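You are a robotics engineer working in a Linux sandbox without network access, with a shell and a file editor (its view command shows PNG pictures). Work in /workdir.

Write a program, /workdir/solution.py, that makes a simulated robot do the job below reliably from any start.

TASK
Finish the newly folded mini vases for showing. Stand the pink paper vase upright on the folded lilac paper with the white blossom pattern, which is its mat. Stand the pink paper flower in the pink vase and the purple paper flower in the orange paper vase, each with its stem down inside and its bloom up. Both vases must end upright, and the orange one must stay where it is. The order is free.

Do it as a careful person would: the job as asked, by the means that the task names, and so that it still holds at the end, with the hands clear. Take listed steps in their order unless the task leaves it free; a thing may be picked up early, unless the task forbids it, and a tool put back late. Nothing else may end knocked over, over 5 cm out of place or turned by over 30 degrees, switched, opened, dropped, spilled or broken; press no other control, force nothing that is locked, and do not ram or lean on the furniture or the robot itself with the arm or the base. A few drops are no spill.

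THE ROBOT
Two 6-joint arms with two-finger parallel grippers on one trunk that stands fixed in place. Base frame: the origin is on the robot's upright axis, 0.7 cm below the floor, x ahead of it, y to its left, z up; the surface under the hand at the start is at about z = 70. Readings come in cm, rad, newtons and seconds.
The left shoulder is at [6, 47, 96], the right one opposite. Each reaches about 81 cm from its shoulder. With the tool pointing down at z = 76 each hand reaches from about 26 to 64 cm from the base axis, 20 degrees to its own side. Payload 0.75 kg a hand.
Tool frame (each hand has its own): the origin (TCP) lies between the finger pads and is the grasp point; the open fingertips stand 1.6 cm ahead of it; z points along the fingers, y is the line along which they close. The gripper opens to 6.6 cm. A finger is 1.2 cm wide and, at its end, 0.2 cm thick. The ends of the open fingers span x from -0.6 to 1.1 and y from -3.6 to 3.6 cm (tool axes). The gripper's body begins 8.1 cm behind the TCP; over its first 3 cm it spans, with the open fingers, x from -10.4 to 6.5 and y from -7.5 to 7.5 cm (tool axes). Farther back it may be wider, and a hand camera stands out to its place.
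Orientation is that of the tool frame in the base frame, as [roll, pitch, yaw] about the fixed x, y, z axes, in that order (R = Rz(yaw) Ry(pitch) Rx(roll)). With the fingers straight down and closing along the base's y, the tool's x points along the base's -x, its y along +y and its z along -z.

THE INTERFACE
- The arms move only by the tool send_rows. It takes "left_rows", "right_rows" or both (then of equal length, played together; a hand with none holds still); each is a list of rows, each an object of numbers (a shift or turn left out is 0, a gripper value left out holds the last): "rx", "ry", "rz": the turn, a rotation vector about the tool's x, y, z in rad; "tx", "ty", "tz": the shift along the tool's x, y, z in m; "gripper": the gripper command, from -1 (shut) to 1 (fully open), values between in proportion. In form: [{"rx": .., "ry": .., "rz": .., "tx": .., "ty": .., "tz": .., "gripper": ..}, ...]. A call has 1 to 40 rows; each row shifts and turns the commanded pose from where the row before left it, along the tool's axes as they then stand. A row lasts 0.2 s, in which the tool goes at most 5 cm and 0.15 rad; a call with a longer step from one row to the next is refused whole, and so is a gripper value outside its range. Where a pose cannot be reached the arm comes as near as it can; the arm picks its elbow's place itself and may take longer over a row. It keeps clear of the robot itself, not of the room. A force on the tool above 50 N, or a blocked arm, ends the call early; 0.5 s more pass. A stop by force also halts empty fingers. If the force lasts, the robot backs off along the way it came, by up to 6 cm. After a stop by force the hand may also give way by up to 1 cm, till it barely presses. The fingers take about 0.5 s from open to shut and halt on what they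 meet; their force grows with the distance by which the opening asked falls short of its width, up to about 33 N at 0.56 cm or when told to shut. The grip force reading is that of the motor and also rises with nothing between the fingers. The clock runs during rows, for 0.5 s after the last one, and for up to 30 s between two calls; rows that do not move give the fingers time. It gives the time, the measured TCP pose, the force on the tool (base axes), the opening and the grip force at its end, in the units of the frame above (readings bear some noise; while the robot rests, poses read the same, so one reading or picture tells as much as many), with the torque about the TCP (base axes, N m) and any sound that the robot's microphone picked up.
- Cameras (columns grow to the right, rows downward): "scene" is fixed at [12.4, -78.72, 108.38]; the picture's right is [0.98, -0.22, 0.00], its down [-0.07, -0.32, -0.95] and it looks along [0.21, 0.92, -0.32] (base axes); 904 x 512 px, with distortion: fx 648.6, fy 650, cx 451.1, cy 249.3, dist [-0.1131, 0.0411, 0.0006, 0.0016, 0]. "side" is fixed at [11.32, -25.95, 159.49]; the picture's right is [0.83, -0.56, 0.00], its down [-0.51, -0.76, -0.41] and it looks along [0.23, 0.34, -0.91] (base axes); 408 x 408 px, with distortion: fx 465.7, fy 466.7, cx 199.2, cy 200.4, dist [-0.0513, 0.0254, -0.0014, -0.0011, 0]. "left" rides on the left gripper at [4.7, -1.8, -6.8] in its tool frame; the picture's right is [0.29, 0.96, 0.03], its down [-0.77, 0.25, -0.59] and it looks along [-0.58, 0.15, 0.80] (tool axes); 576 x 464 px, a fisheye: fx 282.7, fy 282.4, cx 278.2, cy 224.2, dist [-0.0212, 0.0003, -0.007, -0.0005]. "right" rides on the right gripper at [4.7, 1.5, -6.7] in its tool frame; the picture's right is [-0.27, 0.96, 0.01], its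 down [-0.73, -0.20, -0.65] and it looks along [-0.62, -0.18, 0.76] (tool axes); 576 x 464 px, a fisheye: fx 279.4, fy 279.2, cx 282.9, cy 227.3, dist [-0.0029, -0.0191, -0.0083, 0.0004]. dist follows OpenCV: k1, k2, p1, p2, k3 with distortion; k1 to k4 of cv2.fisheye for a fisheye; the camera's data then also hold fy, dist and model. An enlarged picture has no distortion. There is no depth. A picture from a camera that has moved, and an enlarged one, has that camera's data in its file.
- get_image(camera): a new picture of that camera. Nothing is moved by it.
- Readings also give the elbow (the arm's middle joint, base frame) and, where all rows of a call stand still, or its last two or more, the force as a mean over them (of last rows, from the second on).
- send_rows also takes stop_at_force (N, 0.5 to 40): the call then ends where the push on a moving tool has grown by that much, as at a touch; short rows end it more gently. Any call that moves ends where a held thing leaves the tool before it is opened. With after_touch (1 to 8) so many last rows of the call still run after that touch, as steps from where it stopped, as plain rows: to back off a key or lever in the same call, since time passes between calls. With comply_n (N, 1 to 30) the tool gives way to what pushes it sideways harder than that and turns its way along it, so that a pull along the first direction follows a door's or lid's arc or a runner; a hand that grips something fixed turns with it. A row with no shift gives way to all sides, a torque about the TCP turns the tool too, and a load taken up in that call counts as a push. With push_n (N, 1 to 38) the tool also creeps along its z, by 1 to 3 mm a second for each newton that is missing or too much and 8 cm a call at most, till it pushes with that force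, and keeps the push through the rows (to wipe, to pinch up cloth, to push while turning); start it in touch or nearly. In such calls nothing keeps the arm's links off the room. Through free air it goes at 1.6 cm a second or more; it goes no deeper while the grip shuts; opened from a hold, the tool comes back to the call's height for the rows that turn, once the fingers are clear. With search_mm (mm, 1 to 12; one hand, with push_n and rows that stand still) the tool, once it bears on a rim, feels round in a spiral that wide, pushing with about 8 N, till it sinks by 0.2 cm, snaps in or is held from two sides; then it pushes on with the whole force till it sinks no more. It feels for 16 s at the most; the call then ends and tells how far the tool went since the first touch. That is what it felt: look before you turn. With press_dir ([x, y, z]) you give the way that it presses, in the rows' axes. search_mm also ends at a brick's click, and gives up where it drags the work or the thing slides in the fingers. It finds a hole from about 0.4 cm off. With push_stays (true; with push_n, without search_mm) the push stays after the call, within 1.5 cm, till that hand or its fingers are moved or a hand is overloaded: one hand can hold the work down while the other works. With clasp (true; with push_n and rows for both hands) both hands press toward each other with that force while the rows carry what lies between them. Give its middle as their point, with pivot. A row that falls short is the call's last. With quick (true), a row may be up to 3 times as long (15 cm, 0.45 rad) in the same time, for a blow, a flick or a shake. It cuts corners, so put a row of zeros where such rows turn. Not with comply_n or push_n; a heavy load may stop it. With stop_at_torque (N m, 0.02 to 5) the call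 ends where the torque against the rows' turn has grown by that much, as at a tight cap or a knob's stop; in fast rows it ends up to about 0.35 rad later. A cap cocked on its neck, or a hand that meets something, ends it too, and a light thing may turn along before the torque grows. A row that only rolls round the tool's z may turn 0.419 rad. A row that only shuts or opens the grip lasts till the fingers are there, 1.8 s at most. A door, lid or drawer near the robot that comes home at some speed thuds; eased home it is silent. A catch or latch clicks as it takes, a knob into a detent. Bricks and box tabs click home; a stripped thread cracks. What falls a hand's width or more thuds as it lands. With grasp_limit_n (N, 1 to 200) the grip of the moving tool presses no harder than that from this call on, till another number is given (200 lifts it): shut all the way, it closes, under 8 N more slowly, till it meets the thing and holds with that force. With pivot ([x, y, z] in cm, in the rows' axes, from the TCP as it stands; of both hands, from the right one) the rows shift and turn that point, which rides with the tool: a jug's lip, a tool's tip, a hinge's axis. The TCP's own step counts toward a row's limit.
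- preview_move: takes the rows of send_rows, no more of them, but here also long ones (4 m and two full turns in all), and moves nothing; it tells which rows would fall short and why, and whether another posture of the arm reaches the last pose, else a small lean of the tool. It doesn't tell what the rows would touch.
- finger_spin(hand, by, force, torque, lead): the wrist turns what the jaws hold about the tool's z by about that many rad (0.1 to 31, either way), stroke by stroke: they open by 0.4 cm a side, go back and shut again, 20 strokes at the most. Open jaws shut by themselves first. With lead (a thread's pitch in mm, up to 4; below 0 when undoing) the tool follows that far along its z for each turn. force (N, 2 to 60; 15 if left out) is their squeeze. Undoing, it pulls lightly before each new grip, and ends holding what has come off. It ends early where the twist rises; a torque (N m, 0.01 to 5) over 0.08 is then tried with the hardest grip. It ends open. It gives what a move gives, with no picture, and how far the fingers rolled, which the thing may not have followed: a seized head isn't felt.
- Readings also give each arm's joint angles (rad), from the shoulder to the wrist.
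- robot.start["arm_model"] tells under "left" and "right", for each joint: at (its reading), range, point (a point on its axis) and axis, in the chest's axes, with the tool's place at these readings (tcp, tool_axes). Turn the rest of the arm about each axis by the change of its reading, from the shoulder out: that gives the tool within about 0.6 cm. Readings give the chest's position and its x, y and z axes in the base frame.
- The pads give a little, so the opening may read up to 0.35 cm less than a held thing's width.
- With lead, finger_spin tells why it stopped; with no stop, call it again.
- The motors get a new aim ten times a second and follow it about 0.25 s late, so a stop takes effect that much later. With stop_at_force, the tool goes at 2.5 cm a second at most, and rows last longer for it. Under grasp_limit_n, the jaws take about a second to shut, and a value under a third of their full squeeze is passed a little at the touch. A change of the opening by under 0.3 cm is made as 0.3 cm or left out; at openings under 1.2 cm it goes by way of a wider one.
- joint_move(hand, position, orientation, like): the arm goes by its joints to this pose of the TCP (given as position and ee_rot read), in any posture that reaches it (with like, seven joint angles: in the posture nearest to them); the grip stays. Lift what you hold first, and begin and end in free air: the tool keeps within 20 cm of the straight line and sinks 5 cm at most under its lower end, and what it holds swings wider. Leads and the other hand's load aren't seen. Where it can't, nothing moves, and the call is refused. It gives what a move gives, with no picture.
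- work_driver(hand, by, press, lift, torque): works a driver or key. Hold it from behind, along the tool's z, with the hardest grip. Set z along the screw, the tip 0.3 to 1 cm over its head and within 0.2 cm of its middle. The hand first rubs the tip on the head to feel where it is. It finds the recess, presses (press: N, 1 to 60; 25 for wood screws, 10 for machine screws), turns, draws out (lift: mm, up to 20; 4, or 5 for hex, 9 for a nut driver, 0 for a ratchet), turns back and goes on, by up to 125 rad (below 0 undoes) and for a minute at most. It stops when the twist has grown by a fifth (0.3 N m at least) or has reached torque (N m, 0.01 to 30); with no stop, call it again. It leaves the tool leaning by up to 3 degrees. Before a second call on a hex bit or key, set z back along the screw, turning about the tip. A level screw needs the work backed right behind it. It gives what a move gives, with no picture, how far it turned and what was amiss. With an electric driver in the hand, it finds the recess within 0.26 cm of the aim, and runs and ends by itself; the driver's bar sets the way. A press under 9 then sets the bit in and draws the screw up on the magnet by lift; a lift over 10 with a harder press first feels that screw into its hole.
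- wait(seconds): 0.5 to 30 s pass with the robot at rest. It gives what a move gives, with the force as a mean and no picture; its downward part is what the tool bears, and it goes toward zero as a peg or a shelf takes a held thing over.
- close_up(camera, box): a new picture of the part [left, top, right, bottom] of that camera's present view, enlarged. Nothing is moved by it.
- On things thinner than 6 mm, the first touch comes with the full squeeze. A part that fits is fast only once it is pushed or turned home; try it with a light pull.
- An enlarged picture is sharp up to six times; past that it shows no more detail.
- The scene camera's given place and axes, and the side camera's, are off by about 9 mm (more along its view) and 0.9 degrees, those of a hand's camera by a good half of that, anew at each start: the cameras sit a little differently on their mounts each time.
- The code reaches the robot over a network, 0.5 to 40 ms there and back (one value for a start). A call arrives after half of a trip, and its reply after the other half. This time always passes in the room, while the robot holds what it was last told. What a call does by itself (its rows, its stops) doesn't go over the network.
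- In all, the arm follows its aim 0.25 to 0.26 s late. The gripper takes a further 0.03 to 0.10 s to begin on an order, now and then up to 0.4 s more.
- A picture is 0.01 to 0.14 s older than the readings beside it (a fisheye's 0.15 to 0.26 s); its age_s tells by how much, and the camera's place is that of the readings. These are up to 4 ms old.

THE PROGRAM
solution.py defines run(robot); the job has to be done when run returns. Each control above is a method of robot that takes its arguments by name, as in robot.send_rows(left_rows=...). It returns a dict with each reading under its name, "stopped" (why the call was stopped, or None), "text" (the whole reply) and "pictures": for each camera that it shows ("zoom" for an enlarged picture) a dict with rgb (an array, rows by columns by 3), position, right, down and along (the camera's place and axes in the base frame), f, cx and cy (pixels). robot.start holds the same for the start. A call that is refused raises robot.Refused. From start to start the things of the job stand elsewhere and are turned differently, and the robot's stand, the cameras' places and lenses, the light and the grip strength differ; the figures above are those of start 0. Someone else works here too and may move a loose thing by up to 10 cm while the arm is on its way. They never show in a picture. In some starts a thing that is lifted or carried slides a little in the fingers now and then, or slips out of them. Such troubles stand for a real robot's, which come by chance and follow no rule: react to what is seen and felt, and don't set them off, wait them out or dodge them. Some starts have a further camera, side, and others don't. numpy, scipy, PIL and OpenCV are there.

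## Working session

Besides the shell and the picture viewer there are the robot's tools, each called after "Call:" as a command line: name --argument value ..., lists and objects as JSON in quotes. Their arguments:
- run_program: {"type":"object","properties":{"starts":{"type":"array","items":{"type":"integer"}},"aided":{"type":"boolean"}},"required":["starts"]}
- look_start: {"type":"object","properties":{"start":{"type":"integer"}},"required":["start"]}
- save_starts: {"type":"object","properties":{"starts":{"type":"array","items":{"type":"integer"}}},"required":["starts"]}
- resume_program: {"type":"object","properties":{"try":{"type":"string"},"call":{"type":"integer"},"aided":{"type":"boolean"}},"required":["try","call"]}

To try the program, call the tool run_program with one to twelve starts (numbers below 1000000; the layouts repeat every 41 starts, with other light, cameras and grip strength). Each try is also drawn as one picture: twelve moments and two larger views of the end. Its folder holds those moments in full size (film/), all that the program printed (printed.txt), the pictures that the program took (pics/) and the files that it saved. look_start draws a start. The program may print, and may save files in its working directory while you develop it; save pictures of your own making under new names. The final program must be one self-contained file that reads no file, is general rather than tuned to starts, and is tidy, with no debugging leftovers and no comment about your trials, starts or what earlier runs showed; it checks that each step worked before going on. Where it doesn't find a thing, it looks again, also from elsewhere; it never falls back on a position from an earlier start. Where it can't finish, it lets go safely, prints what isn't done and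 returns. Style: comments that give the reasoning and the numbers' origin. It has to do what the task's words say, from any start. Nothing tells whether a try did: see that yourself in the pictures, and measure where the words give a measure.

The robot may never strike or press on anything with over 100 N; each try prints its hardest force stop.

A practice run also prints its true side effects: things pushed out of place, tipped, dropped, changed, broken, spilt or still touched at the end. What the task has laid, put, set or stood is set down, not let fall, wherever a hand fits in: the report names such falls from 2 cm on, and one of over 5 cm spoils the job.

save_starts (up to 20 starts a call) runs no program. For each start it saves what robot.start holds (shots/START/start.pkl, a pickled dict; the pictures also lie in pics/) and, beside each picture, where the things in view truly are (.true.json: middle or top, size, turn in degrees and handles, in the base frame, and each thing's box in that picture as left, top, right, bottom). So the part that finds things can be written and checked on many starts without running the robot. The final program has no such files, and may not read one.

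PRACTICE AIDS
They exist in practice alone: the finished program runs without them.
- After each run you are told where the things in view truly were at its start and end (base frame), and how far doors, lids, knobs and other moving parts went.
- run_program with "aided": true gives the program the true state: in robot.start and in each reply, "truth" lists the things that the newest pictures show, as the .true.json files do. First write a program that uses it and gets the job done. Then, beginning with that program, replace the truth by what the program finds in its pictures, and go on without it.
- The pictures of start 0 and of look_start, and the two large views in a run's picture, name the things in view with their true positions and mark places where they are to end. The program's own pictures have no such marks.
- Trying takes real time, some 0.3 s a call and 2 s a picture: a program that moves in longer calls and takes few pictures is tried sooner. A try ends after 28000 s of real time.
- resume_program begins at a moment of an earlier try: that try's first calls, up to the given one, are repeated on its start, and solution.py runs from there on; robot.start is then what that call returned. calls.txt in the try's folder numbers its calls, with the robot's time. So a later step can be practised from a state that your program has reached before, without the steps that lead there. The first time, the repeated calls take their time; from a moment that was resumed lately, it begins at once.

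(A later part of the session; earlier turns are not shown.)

Call:
run_program --starts '[224,225,226,227,228,229,230,231,232,233,234,235]'

```text
start 224: the program ran to its end; ended at 323 s after 315 calls; force stops 0; side effects: none; picture: runs/059_start224/film.png
truly, at the start (base frame, cm): pink paper vase middle [40.4, 0.9, 74.6], turned 146.0 degrees; lilac blossom paper middle [53.2, 2.6, 72.0], its own corners [[57.0, 9.7, 71.9], [56.3, -4.7, 71.9], [56.3, -4.7, 71.9], [57.0, 9.7, 71.9]], 51% lying open; purple paper flower middle [34.0, 29.4, 72.5], turned -154.0 degrees; orange paper vase top [50.3, 13.7, 72.1], turned -75.0 degrees; pink paper flower middle [35.1, -19.2, 72.5], turned -11.0 degrees; pink paper vase top [40.4, 0.9, 72.1], turned 146.0 degrees; orange paper vase middle [50.3, 13.7, 74.6], turned -75.0 degrees; cotton swab middle [61.4, 18.4, 75.8], turned -144.0 degrees; cotton swab middle [61.3, 18.6, 75.6], turned 163.0 degrees; cotton swab middle [61.8, 18.6, 75.6], turned -125.0 degrees; cotton swab middle [61.9, 18.9, 75.7], turned -170.0 degrees; cotton swab middle [61.8, 18.4, 75.5], turned -131.0 degrees; cotton swab middle [62.3, 18.9, 75.8], turned -117.0 degrees; cotton swab middle [62.0, 18.6, 75.4], turned -156.0 degrees; red paper vase middle [61.8, 18.8, 74.1], turned -147.0 degrees; beige paper flower middle [68.4, 18.3, 76.7], turned -68.0 degrees
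truly, at the end (base frame, cm): pink paper vase middle [53.1, 2.7, 74.8], turned -169.0 degrees; lilac blossom paper middle [53.2, 2.6, 72.0], its own corners [[57.0, 9.7, 71.9], [56.3, -4.7, 71.9], [56.3, -4.7, 72.0], [57.0, 9.7, 72.0]], 51% lying open; purple paper flower middle [50.9, 13.6, 76.9], turned -25.0 degrees; orange paper vase top [50.3, 13.7, 72.1], turned -75.0 degrees; pink paper flower middle [53.6, 3.4, 76.8], turned 36.0 degrees; pink paper vase top [53.0, 2.7, 72.2], turned -169.0 degrees; bone folder middle [42.3, -29.5, 72.2], turned -151.0 degrees; wooden plaque middle [39.2, -40.9, 72.1], turned -133.0 degrees; red origami paper middle [50.0, 47.1, 71.9], its own corners [[42.7, 54.1, 71.9], [43.0, 39.7, 72.2], [57.4, 40.0, 71.9], [57.1, 54.4, 72.2]], 100% lying open; orange paper vase middle [50.3, 13.7, 74.6], turned -75.0 degrees
Both vases are ready for showing.

start 225: the program ran to its end; ended at 417 s after 462 calls; force stops 0; side effects: none; picture: runs/059_start225/film.png
truly, at the start (base frame, cm): pink paper vase middle [51.9, -29.6, 82.2], turned 162.0 degrees; lilac blossom paper middle [65.2, -16.7, 79.4], its own corners [[69.0, -8.9, 79.2], [69.0, -24.6, 79.2], [69.0, -24.6, 79.3], [69.0, -8.9, 79.3]], 51% lying open; purple paper flower middle [35.4, 11.4, 79.8], turned 17.0 degrees; orange paper vase top [64.4, 7.2, 79.4], turned 26.0 degrees; pink paper flower middle [66.5, -33.1, 79.8], turned 66.0 degrees; pink paper vase top [51.9, -29.6, 79.4], turned 162.0 degrees; orange paper vase middle [64.4, 7.2, 82.2], turned 26.0 degrees; bone folder middle [57.0, -47.3, 79.6], turned -14.0 degrees; red origami paper middle [59.4, 31.6, 79.2], its own corners [[51.0, 38.9, 79.2], [52.1, 23.2, 79.6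], [67.8, 24.3, 79.2], [66.7, 40.0, 79.6]], 100% lying open; cotton swab middle [72.3, -0.1, 83.5], turned -67.0 degrees; cotton swab middle [72.3, 0.4, 83.1], turned -93.0 degrees; cotton swab middle [72.4, 0.0, 83.2], turned -20.0 degrees; cotton swab middle [72.5, 0.2, 83.1], turned -136.0 degrees; cotton swab middle [72.8, 1.2, 83.1], turned 176.0 degrees; cotton swab middle [72.8, 0.9, 83.1], turned -66.0 degrees; cotton swab middle [72.6, -0.3, 83.0], turned -176.0 degrees
truly, at the end (base frame, cm): pink paper vase middle [65.2, -16.9, 82.3], turned 60.0 degrees; lilac blossom paper middle [65.2, -16.7, 79.3], its own corners [[69.0, -8.9, 79.2], [69.0, -24.6, 79.2], [69.0, -24.6, 79.3], [69.0, -8.9, 79.3]], 51% lying open; purple paper flower middle [65.1, 7.0, 84.6], turned -15.0 degrees; orange paper vase top [64.4, 7.1, 79.4], turned 24.0 degrees; pink paper flower middle [65.2, -16.0, 84.4], turned 93.0 degrees; pink paper vase top [65.1, -16.9, 79.5], turned 60.0 degrees; bone folder middle [57.0, -47.3, 79.6], turned -14.0 degrees; red origami paper middle [59.4, 31.6, 79.2], its own corners [[51.0, 38.9, 79.2], [52.1, 23.2, 79.6], [67.8, 24.3, 79.2], [66.7, 40.0, 79.6]], 100% lying open
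Setback: the purple flower is no longer where it was.
Both vases are ready for showing.

start 226: the program ran to its end; ended at 366 s after 383 calls; force stops 0; side effects: none; picture: runs/059_start226/film.png
truly, at the start (base frame, cm): pink paper vase middle [38.1, 4.2, 72.8], turned -101.0 degrees; lilac blossom paper middle [49.7, 7.6, 70.2], its own corners [[52.6, 14.9, 70.0], [53.6, 0.8, 70.0], [53.6, 0.8, 70.1], [52.6, 14.9, 70.1]], 51% lying open; purple paper flower middle [24.3, 15.7, 70.6], turned -96.0 degrees; orange paper vase top [32.6, 14.6, 70.2], turned -158.0 degrees; pink paper flower middle [48.9, -6.8, 70.6], turned 40.0 degrees; pink paper vase top [38.1, 4.2, 70.2], turned -101.0 degrees; orange paper vase middle [32.6, 14.6, 72.8], turned -158.0 degrees; cotton swab middle [58.0, 22.8, 73.4], turned -149.0 degrees; cotton swab middle [58.6, 21.7, 73.3], turned -141.0 degrees; cotton swab middle [59.0, 22.3, 73.4], turned -129.0 degrees; cotton swab middle [58.9, 21.9, 73.2], turned -75.0 degrees; cotton swab middle [58.8, 22.2, 73.1], turned -100.0 degrees; red paper vase middle [58.7, 22.1, 72.0], turned -91.0 degrees; beige paper flower middle [64.4, 23.9, 75.2], turned -92.0 degrees; yellow paper flower middle [65.3, 22.6, 75.1], turned -88.0 degrees; green and blue paper vase middle [64.3, 22.1, 73.0], turned -89.0 degrees
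truly, at the end (base frame, cm): pink paper vase middle [49.4, 7.6, 72.9], turned -52.0 degrees; lilac blossom paper middle [49.7, 7.6, 70.1], its own corners [[52.6, 14.9, 70.0], [53.6, 0.8, 70.0], [53.6, 0.8, 70.1], [52.6, 14.9, 70.1]], 51% lying open; purple paper flower middle [33.2, 14.5, 74.8], turned -18.0 degrees; orange paper vase top [32.5, 14.5, 70.2], turned -160.0 degrees; pink paper flower middle [50.1, 7.8, 74.9], turned 1.0 degrees; pink paper vase top [49.3, 7.6, 70.3], turned -52.0 degrees; red origami paper middle [41.4, 50.6, 70.0], its own corners [[33.4, 56.7, 70.0], [35.4, 42.6, 70.3], [49.4, 44.6, 70.0], [47.4, 58.6, 70.3]], 100% lying open; green origami paper middle [40.5, 70.0, 70.0], its own corners [[33.5, 77.2, 70.4], [33.3, 63.0, 70.0], [47.4, 62.8, 70.4], [47.7, 77.0, 70.0]], 100% lying open; bone folder middle [41.2, -20.0, 70.3], turned 144.0 degrees; wooden plaque middle [41.8, -34.5, 70.2], turned -102.0 degrees
Both vases are ready for showing.

start 227: the program ran to its end; ended at 270 s after 294 calls; force stops 0; side effects: none; picture: runs/059_start227/film.png
truly, at the start (base frame, cm): pink paper vase middle [38.9, -1.4, 81.7], turned -140.0 degrees; lilac blossom paper middle [63.3, -16.3, 78.8], its own corners [[67.1, -8.3, 78.6], [67.2, -24.2, 78.6], [67.2, -24.2, 78.6], [67.0, -8.3, 78.6]], 51% lying open; purple paper flower middle [27.5, 16.0, 79.2], turned 161.0 degrees; orange paper vase top [43.9, 13.0, 78.8], turned 90.0 degrees; pink paper flower middle [30.3, -14.3, 79.2], turned -11.0 degrees; pink paper vase top [38.9, -1.4, 78.8], turned -140.0 degrees; orange paper vase middle [43.9, 13.0, 81.7], turned 90.0 degrees
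truly, at the end (base frame, cm): pink paper vase middle [63.1, -15.9, 81.8], turned -132.0 degrees; lilac blossom paper middle [63.3, -16.3, 78.7], its own corners [[67.1, -8.3, 78.6], [67.2, -24.2, 78.6], [67.2, -24.2, 78.7], [67.1, -8.3, 78.7]], 51% lying open; purple paper flower middle [44.6, 13.5, 84.0], turned 33.0 degrees; orange paper vase top [43.8, 13.0, 78.8], turned 89.0 degrees; pink paper flower middle [63.3, -15.0, 84.1], turned 80.0 degrees; pink paper vase top [63.0, -15.9, 78.9], turned -132.0 degrees; orange paper vase middle [43.8, 13.0, 81.7], turned 89.0 degrees; red origami paper middle [57.0, 32.3, 78.6], its own corners [[48.5, 39.5, 78.6], [49.8, 23.7, 79.0], [65.5, 25.0, 78.6], [64.3, 40.8, 78.9]], 100% lying open
Both vases are ready for showing.

start 228: the program ran to its end; ended at 308 s after 320 calls; force stops 0; side effects: none; picture: runs/059_start228/film.png
truly, at the start (base frame, cm): pink paper vase middle [46.1, -1.6, 82.4], turned -142.0 degrees; lilac blossom paper middle [68.3, -15.5, 79.4], its own corners [[72.8, -7.8, 79.3], [71.5, -23.7, 79.3], [71.5, -23.7, 79.3], [72.7, -7.8, 79.3]], 51% lying open; purple paper flower middle [49.5, 17.5, 79.9], turned -155.0 degrees; orange paper vase top [59.7, 6.3, 79.5], turned 45.0 degrees; pink paper flower middle [48.2, -12.9, 79.9], turned -115.0 degrees; pink paper vase top [46.1, -1.6, 79.5], turned -142.0 degrees; orange paper vase middle [59.7, 6.3, 82.4], turned 45.0 degrees; cotton swab middle [72.0, 4.8, 83.3], turned -102.0 degrees; cotton swab middle [72.4, 5.6, 83.3], turned 12.0 degrees; cotton swab middle [72.3, 4.8, 83.3], turned 17.0 degrees; cotton swab middle [72.7, 4.8, 83.4], turned -70.0 degrees; cotton swab middle [72.7, 4.2, 83.3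], turned -10.0 degrees; cotton swab middle [72.9, 4.4, 83.3], turned -54.0 degrees; red origami paper middle [66.2, 34.0, 79.3], its own corners [[58.3, 42.1, 79.3], [58.1, 26.1, 79.6], [74.1, 25.9, 79.3], [74.3, 41.9, 79.6]], 100% lying open; cotton swab middle [73.2, 4.1, 83.8], turned 15.0 degrees
truly, at the end (base frame, cm): pink paper vase middle [67.1, -15.4, 82.6], turned 156.0 degrees; lilac blossom paper middle [68.0, -15.5, 79.3], its own corners [[72.4, -7.8, 79.3], [71.2, -23.8, 79.3], [71.2, -23.8, 79.3], [72.4, -7.8, 79.4]], 51% lying open; purple paper flower middle [60.6, 6.2, 84.7], turned -11.0 degrees; orange paper vase top [59.7, 6.4, 79.5], turned 45.0 degrees; pink paper flower middle [67.8, -15.3, 85.0], turned 13.0 degrees; pink paper vase top [67.0, -15.4, 79.6], turned 156.0 degrees
Both vases are ready for showing.

start 229: the program ran to its end; ended at 574 s after 599 calls; force stops 0; side effects: none; picture: runs/059_start229/film.png
truly, at the start (base frame, cm): pink paper vase middle [54.0, -28.8, 81.4], turned -109.0 degrees; lilac blossom paper middle [67.8, -16.5, 78.7], its own corners [[72.3, -9.1, 78.6], [70.7, -24.7, 78.6], [70.7, -24.7, 78.6], [72.3, -9.1, 78.6]], 51% lying open; purple paper flower middle [54.4, -1.6, 79.1], turned 61.0 degrees; orange paper vase top [69.4, 14.3, 78.8], turned -63.0 degrees; pink paper flower middle [48.7, -25.9, 79.1], turned 68.0 degrees; pink paper vase top [54.0, -28.8, 78.8], turned -109.0 degrees
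truly, at the end (base frame, cm): pink paper vase middle [67.5, -16.8, 81.5], turned -7.0 degrees; lilac blossom paper middle [67.8, -16.5, 78.7], its own corners [[72.3, -9.1, 78.6], [70.7, -24.7, 78.6], [70.7, -24.7, 78.6], [72.3, -9.1, 78.6]], 51% lying open; purple paper flower middle [70.1, 14.4, 83.4], turned -10.0 degrees; orange paper vase top [69.3, 14.4, 78.8], turned -62.0 degrees; pink paper flower middle [68.4, -16.4, 83.5], turned 25.0 degrees; pink paper vase top [67.4, -16.8, 78.9], turned -7.0 degrees; bone folder middle [58.3, -40.5, 78.9], turned -12.0 degrees
Both vases are ready for showing.

start 230: the program ran to its end; ended at 344 s after 357 calls; force stops 0; side effects: none; picture: runs/059_start230/film.png
truly, at the start (base frame, cm): pink paper vase middle [24.4, -84.4, 79.2], turned -37.0 degrees; lilac blossom paper middle [31.2, -105.5, 76.6], its own corners [[39.1, -108.7, 76.4], [23.7, -109.7, 76.4], [23.7, -109.7, 76.5], [39.1, -108.7, 76.5]], 51% lying open; purple paper flower middle [39.7, -72.5, 77.0], turned 14.0 degrees; orange paper vase top [38.6, -92.7, 76.6], turned -60.0 degrees; pink paper flower middle [10.2, -84.4, 77.0], turned -104.0 degrees; pink paper vase top [24.4, -84.4, 76.6], turned -37.0 degrees
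truly, at the end (base frame, cm): pink paper vase middle [31.3, -105.6, 79.3], turned 93.0 degrees; lilac blossom paper middle [31.1, -105.6, 76.5], its own corners [[39.0, -108.8, 76.4], [23.7, -109.7, 76.4], [23.7, -109.7, 76.5], [39.0, -108.8, 76.5]], 51% lying open; purple paper flower middle [39.4, -92.7, 81.2], turned -9.0 degrees; orange paper vase top [38.6, -92.7, 76.6], turned -60.0 degrees; pink paper flower middle [31.8, -106.1, 81.3], turned -48.0 degrees; pink paper vase top [31.3, -105.5, 76.7], turned 93.0 degrees; orange paper vase middle [38.6, -92.7, 79.2], turned -60.0 degrees
truly, parts that move: ink pad lid turns from 0 (shut) to 120 (open) degrees: -0 at the start, -0 to -0 on the way, -0 at the end
Setback: the pink flower is no longer where it was.
Both vases are ready for showing.

start 231: the program ran to its end; ended at 407 s after 434 calls; force stops 0; side effects: none; picture: runs/059_start231/film.png
truly, at the start (base frame, cm): pink paper vase middle [53.5, 9.3, 84.1], turned -18.0 degrees; lilac blossom paper middle [67.6, 13.0, 81.2], its own corners [[71.0, 21.2, 81.0], [71.9, 5.2, 81.0], [71.9, 5.2, 81.1], [70.9, 21.2, 81.1]], 51% lying open; purple paper flower middle [28.4, 35.7, 81.7], turned 18.0 degrees; orange paper vase top [64.0, 32.6, 81.2], turned -58.0 degrees; pink paper flower middle [49.6, -4.7, 81.7], turned 165.0 degrees; pink paper vase top [53.5, 9.3, 81.2], turned -18.0 degrees; bone folder middle [63.7, -13.6, 81.3], turned 35.0 degrees; orange paper vase middle [64.0, 32.6, 84.1], turned -58.0 degrees; cotton swab middle [69.9, 34.2, 85.2], turned -58.0 degrees; cotton swab middle [69.8, 34.7, 84.8], turned -84.0 degrees; cotton swab middle [70.1, 34.6, 84.8], turned -127.0 degrees; cotton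 swab middle [70.2, 35.5, 84.7], turned -175.0 degrees; cotton swab middle [70.2, 34.1, 84.6], turned -167.0 degrees; cotton swab middle [70.3, 35.2, 84.7], turned -57.0 degrees; cotton swab middle [70.3, 33.9, 84.8], turned -114.0 degrees; cotton swab middle [70.8, 34.8, 84.8], turned -87.0 degrees
truly, at the end (base frame, cm): pink paper vase middle [67.4, 16.0, 84.2], turned 16.0 degrees; lilac blossom paper middle [67.6, 13.0, 81.1], its own corners [[70.9, 21.2, 81.0], [71.9, 5.3, 81.0], [71.9, 5.3, 81.1], [70.9, 21.2, 81.1]], 51% lying open; purple paper flower middle [63.8, 33.6, 86.4], turned 82.0 degrees; orange paper vase top [63.8, 32.7, 81.2], turned -60.0 degrees; pink paper flower middle [68.3, 15.9, 86.4], turned -22.0 degrees; pink paper vase top [67.4, 16.0, 81.3], turned 16.0 degrees; orange paper vase middle [63.8, 32.7, 84.1], turned -60.0 degrees; red origami paper middle [58.7, 61.7, 81.1], its own corners [[49.7, 68.6, 81.0], [51.8, 52.7, 81.4], [67.7, 54.8, 81.0], [65.6, 70.7, 81.4]], 100% lying open
Setback: the pink flower is no longer where it was.
Both vases are ready for showing.

start 232: the program ran to its end; ended at 321 s after 353 calls; force stops 0; side effects: none; picture: runs/059_start232/film.png
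truly, at the start (base frame, cm): pink paper vase middle [30.5, -8.3, 72.6], turned 150.0 degrees; lilac blossom paper middle [49.8, -4.4, 70.3], its own corners [[52.8, 2.8, 70.1], [53.7, -11.3, 70.1], [53.6, -11.3, 70.2], [52.8, 2.8, 70.2]], 51% lying open; purple paper flower middle [22.5, 4.4, 70.6], turned -26.0 degrees; orange paper vase top [49.9, 5.0, 70.3], turned 90.0 degrees; pink paper flower middle [50.1, -19.3, 70.6], turned 14.0 degrees; pink paper vase top [30.5, -8.3, 70.3], turned 150.0 degrees; orange paper vase middle [49.9, 5.0, 72.6], turned 90.0 degrees; cotton swab middle [58.1, 11.4, 74.4], turned -30.0 degrees; cotton swab middle [57.8, 12.6, 73.9], turned -147.0 degrees; cotton swab middle [57.9, 11.7, 74.0], turned -55.0 degrees; cotton swab middle [58.0, 12.4, 73.9], turned -28.0 degrees; cotton swab middle [58.1, 11.7, 74.0], turned -99.0 degrees; cotton swab middle [58.5, 12.0, 74.0], turned -112.0 degrees; cotton swab middle [58.5, 11.4, 73.9], turned -139.0 degrees; cotton swab middle [58.7, 11.3, 74.0], turned -86.0 degrees; cotton swab middle [58.7, 11.8, 73.9], turned -67.0 degrees
truly, at the end (base frame, cm): pink paper vase middle [49.9, -4.2, 72.8], turned 90.0 degrees; lilac blossom paper middle [49.9, -4.4, 70.2], its own corners [[52.9, 2.8, 70.1], [53.7, -11.3, 70.1], [53.7, -11.3, 70.2], [52.9, 2.8, 70.2]], 51% lying open; purple paper flower middle [50.5, 4.7, 74.7], turned -19.0 degrees; orange paper vase top [49.9, 5.1, 70.3], turned 90.0 degrees; pink paper flower middle [50.2, -3.6, 74.6], turned 49.0 degrees; pink paper vase top [49.8, -4.2, 70.4], turned 90.0 degrees; bone folder middle [45.1, -29.4, 70.4], turned -28.0 degrees; red origami paper middle [42.1, 38.7, 70.2], its own corners [[34.2, 44.9, 70.1],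 [36.0, 30.8, 70.5], [50.0, 32.6, 70.1], [48.2, 46.6, 70.5]], 100% lying open; wooden plaque middle [41.4, -47.9, 70.3], turned -38.0 degrees
Setback: the purple flower is no longer where it was.
Both vases are ready for showing.

start 233: the program ran to its end; ended at 288 s after 314 calls; force stops 0; side effects: none; picture: runs/059_start233/film.png
truly, at the start (base frame, cm): pink paper vase middle [33.6, -1.0, 71.3], turned -167.0 degrees; lilac blossom paper middle [51.7, -5.5, 68.8], its own corners [[55.4, 1.3, 68.7], [54.7, -12.6, 68.7], [54.6, -12.6, 68.7], [55.4, 1.3, 68.7]], 51% lying open; purple paper flower middle [25.1, 9.5, 69.2], turned -22.0 degrees; orange paper vase top [42.9, 8.9, 68.8], turned -58.0 degrees; pink paper flower middle [26.6, -14.4, 69.2], turned 11.0 degrees; pink paper vase top [33.6, -1.0, 68.8], turned -167.0 degrees; orange paper vase middle [42.9, 8.9, 71.3], turned -58.0 degrees; cotton swab middle [55.3, 16.2, 72.8], turned -26.0 degrees; cotton swab middle [54.9, 17.4, 72.4], turned -142.0 degrees; cotton swab middle [55.0, 16.6, 72.4], turned -51.0 degrees; cotton swab middle [55.1, 17.2, 72.4], turned -24.0 degrees; cotton swab middle [55.3, 16.6, 72.4], turned -94.0 degrees; cotton swab middle [55.4, 16.4, 72.4], turned 22.0 degrees; cotton swab middle [55.4, 17.0, 72.5], turned -110.0 degrees; cotton swab middle [55.6, 17.7, 72.4], turned -28.0 degrees; cotton swab middle [55.7, 16.9, 72.4], turned -108.0 degrees
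truly, at the end (base frame, cm): pink paper vase middle [51.5, -5.2, 71.4], turned 104.0 degrees; lilac blossom paper middle [51.7, -5.5, 68.7], its own corners [[55.4, 1.3, 68.7], [54.7, -12.6, 68.7], [54.7, -12.6, 68.7], [55.4, 1.3, 68.7]], 51% lying open; purple paper flower middle [43.0, 8.3, 73.5], turned -83.0 degrees; orange paper vase top [42.9, 8.9, 68.8], turned -58.0 degrees; pink paper flower middle [51.8, -4.6, 73.4], turned 61.0 degrees; pink paper vase top [51.4, -5.2, 69.0], turned 104.0 degrees; wooden plaque middle [35.2, -46.9, 68.9], turned -51.0 degrees; bone folder middle [46.0, -26.6, 68.9], turned -20.0 degrees; orange paper vase middle [42.9, 8.9, 71.3], turned -58.0 degrees
Both vases are ready for showing.

start 234: the program ran to its end; ended at 393 s after 414 calls; force stops 0; side effects: none; picture: runs/059_start234/film.png
truly, at the start (base frame, cm): pink paper vase middle [39.2, -6.6, 72.0], turned -133.0 degrees; lilac blossom paper middle [51.1, 1.1, 69.6], its own corners [[54.3, 8.1, 69.4], [54.6, -5.7, 69.4], [54.6, -5.7, 69.5], [54.3, 8.1, 69.5]], 51% lying open; purple paper flower middle [27.6, 7.7, 69.9], turned 177.0 degrees; orange paper vase top [40.1, 13.1, 69.6], turned -118.0 degrees; pink paper flower middle [34.9, -17.6, 69.9], turned 37.0 degrees; pink paper vase top [39.2, -6.6, 69.6], turned -133.0 degrees; orange paper vase middle [40.1, 13.1, 72.0], turned -118.0 degrees; bone folder middle [47.0, -22.8, 69.7], turned -1.0 degrees; cotton swab middle [50.3, 16.7, 72.6], turned -107.0 degrees; cotton swab middle [50.5, 16.7, 72.6], turned 12.0 degrees; cotton swab middle [50.6, 17.3, 72.7], turned 7.0 degrees; cotton swab middle [51.2, 16.1, 73.0], turned 10.0 degrees; cotton swab middle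 [50.9, 16.7, 72.7], turned -75.0 degrees; cotton swab middle [50.8, 16.2, 72.7], turned -15.0 degrees; cotton swab middle [51.1, 17.0, 72.7], turned -19.0 degrees; cotton swab middle [51.0, 16.3, 72.7], turned -59.0 degrees
truly, at the end (base frame, cm): pink paper vase middle [50.6, 1.1, 72.2], turned 165.0 degrees; lilac blossom paper middle [51.1, 1.1, 69.5], its own corners [[54.3, 8.1, 69.4], [54.5, -5.7, 69.4], [54.5, -5.7, 69.5], [54.3, 8.1, 69.5]], 51% lying open; purple paper flower middle [40.4, 12.5, 74.1], turned -63.0 degrees; orange paper vase top [40.1, 13.1, 69.6], turned -118.0 degrees; pink paper flower middle [51.2, 1.3, 74.2], turned 22.0 degrees; pink paper vase top [50.5, 1.2, 69.7], turned 165.0 degrees; red origami paper middle [45.1, 43.4, 69.4], its own corners [[37.6, 49.7, 69.4], [38.9, 35.9, 69.7], [52.6, 37.1, 69.4], [51.4, 50.9, 69.7]], 100% lying open; wooden plaque middle [38.4, -35.4, 69.6], turned -127.0 degrees; green origami paper middle [45.2, 62.3, 69.4], its own corners [[38.8, 69.6, 69.8], [37.8, 55.9, 69.4], [51.6, 55.0, 69.8], [52.5, 68.7, 69.4]], 100% lying open; bone folder middle [47.0, -22.8, 69.7], turned -1.0 degrees
Setback: the pink flower is no longer where it was.
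Both vases are ready for showing.

start 235: the program ran to its end; ended at 304 s after 307 calls; force stops 0; side effects: none; picture: runs/059_start235/film.png
truly, at the start (base frame, cm): pink paper vase middle [45.4, 43.0, 82.9], turned -131.0 degrees; lilac blossom paper middle [68.2, 52.9, 79.9], its own corners [[71.5, 61.2, 79.7], [72.6, 45.2, 79.7], [72.6, 45.2, 79.8], [71.5, 61.2, 79.8]], 51% lying open; purple paper flower middle [42.8, 57.0, 80.4], turned 173.0 degrees; orange paper vase top [55.9, 55.1, 79.9], turned -164.0 degrees; pink paper flower middle [60.7, 33.9, 80.4], turned -62.0 degrees; pink paper vase top [45.4, 43.0, 79.9], turned -131.0 degrees; crumpled pink paper ball middle [63.6, -25.1, 81.1], turned -86.0 degrees; orange paper vase middle [55.9, 55.1, 82.9], turned -164.0 degrees
truly, at the end (base frame, cm): pink paper vase middle [67.9, 52.4, 83.0], turned 171.0 degrees; lilac blossom paper middle [68.2, 52.9, 79.8], its own corners [[71.5, 61.1, 79.7], [72.7, 45.2, 79.7], [72.7, 45.2, 79.8], [71.5, 61.1, 79.8]], 51% lying open; purple paper flower middle [56.2, 55.9, 85.3], turned 77.0 degrees; orange paper vase top [55.9, 55.1, 79.9], turned -164.0 degrees; pink paper flower middle [68.6, 52.7, 85.5], turned 28.0 degrees; pink paper vase top [67.8, 52.4, 80.1], turned 171.0 degrees; orange paper vase middle [55.9, 55.1, 82.9], turned -164.0 degrees
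Both vases are ready for showing.
```

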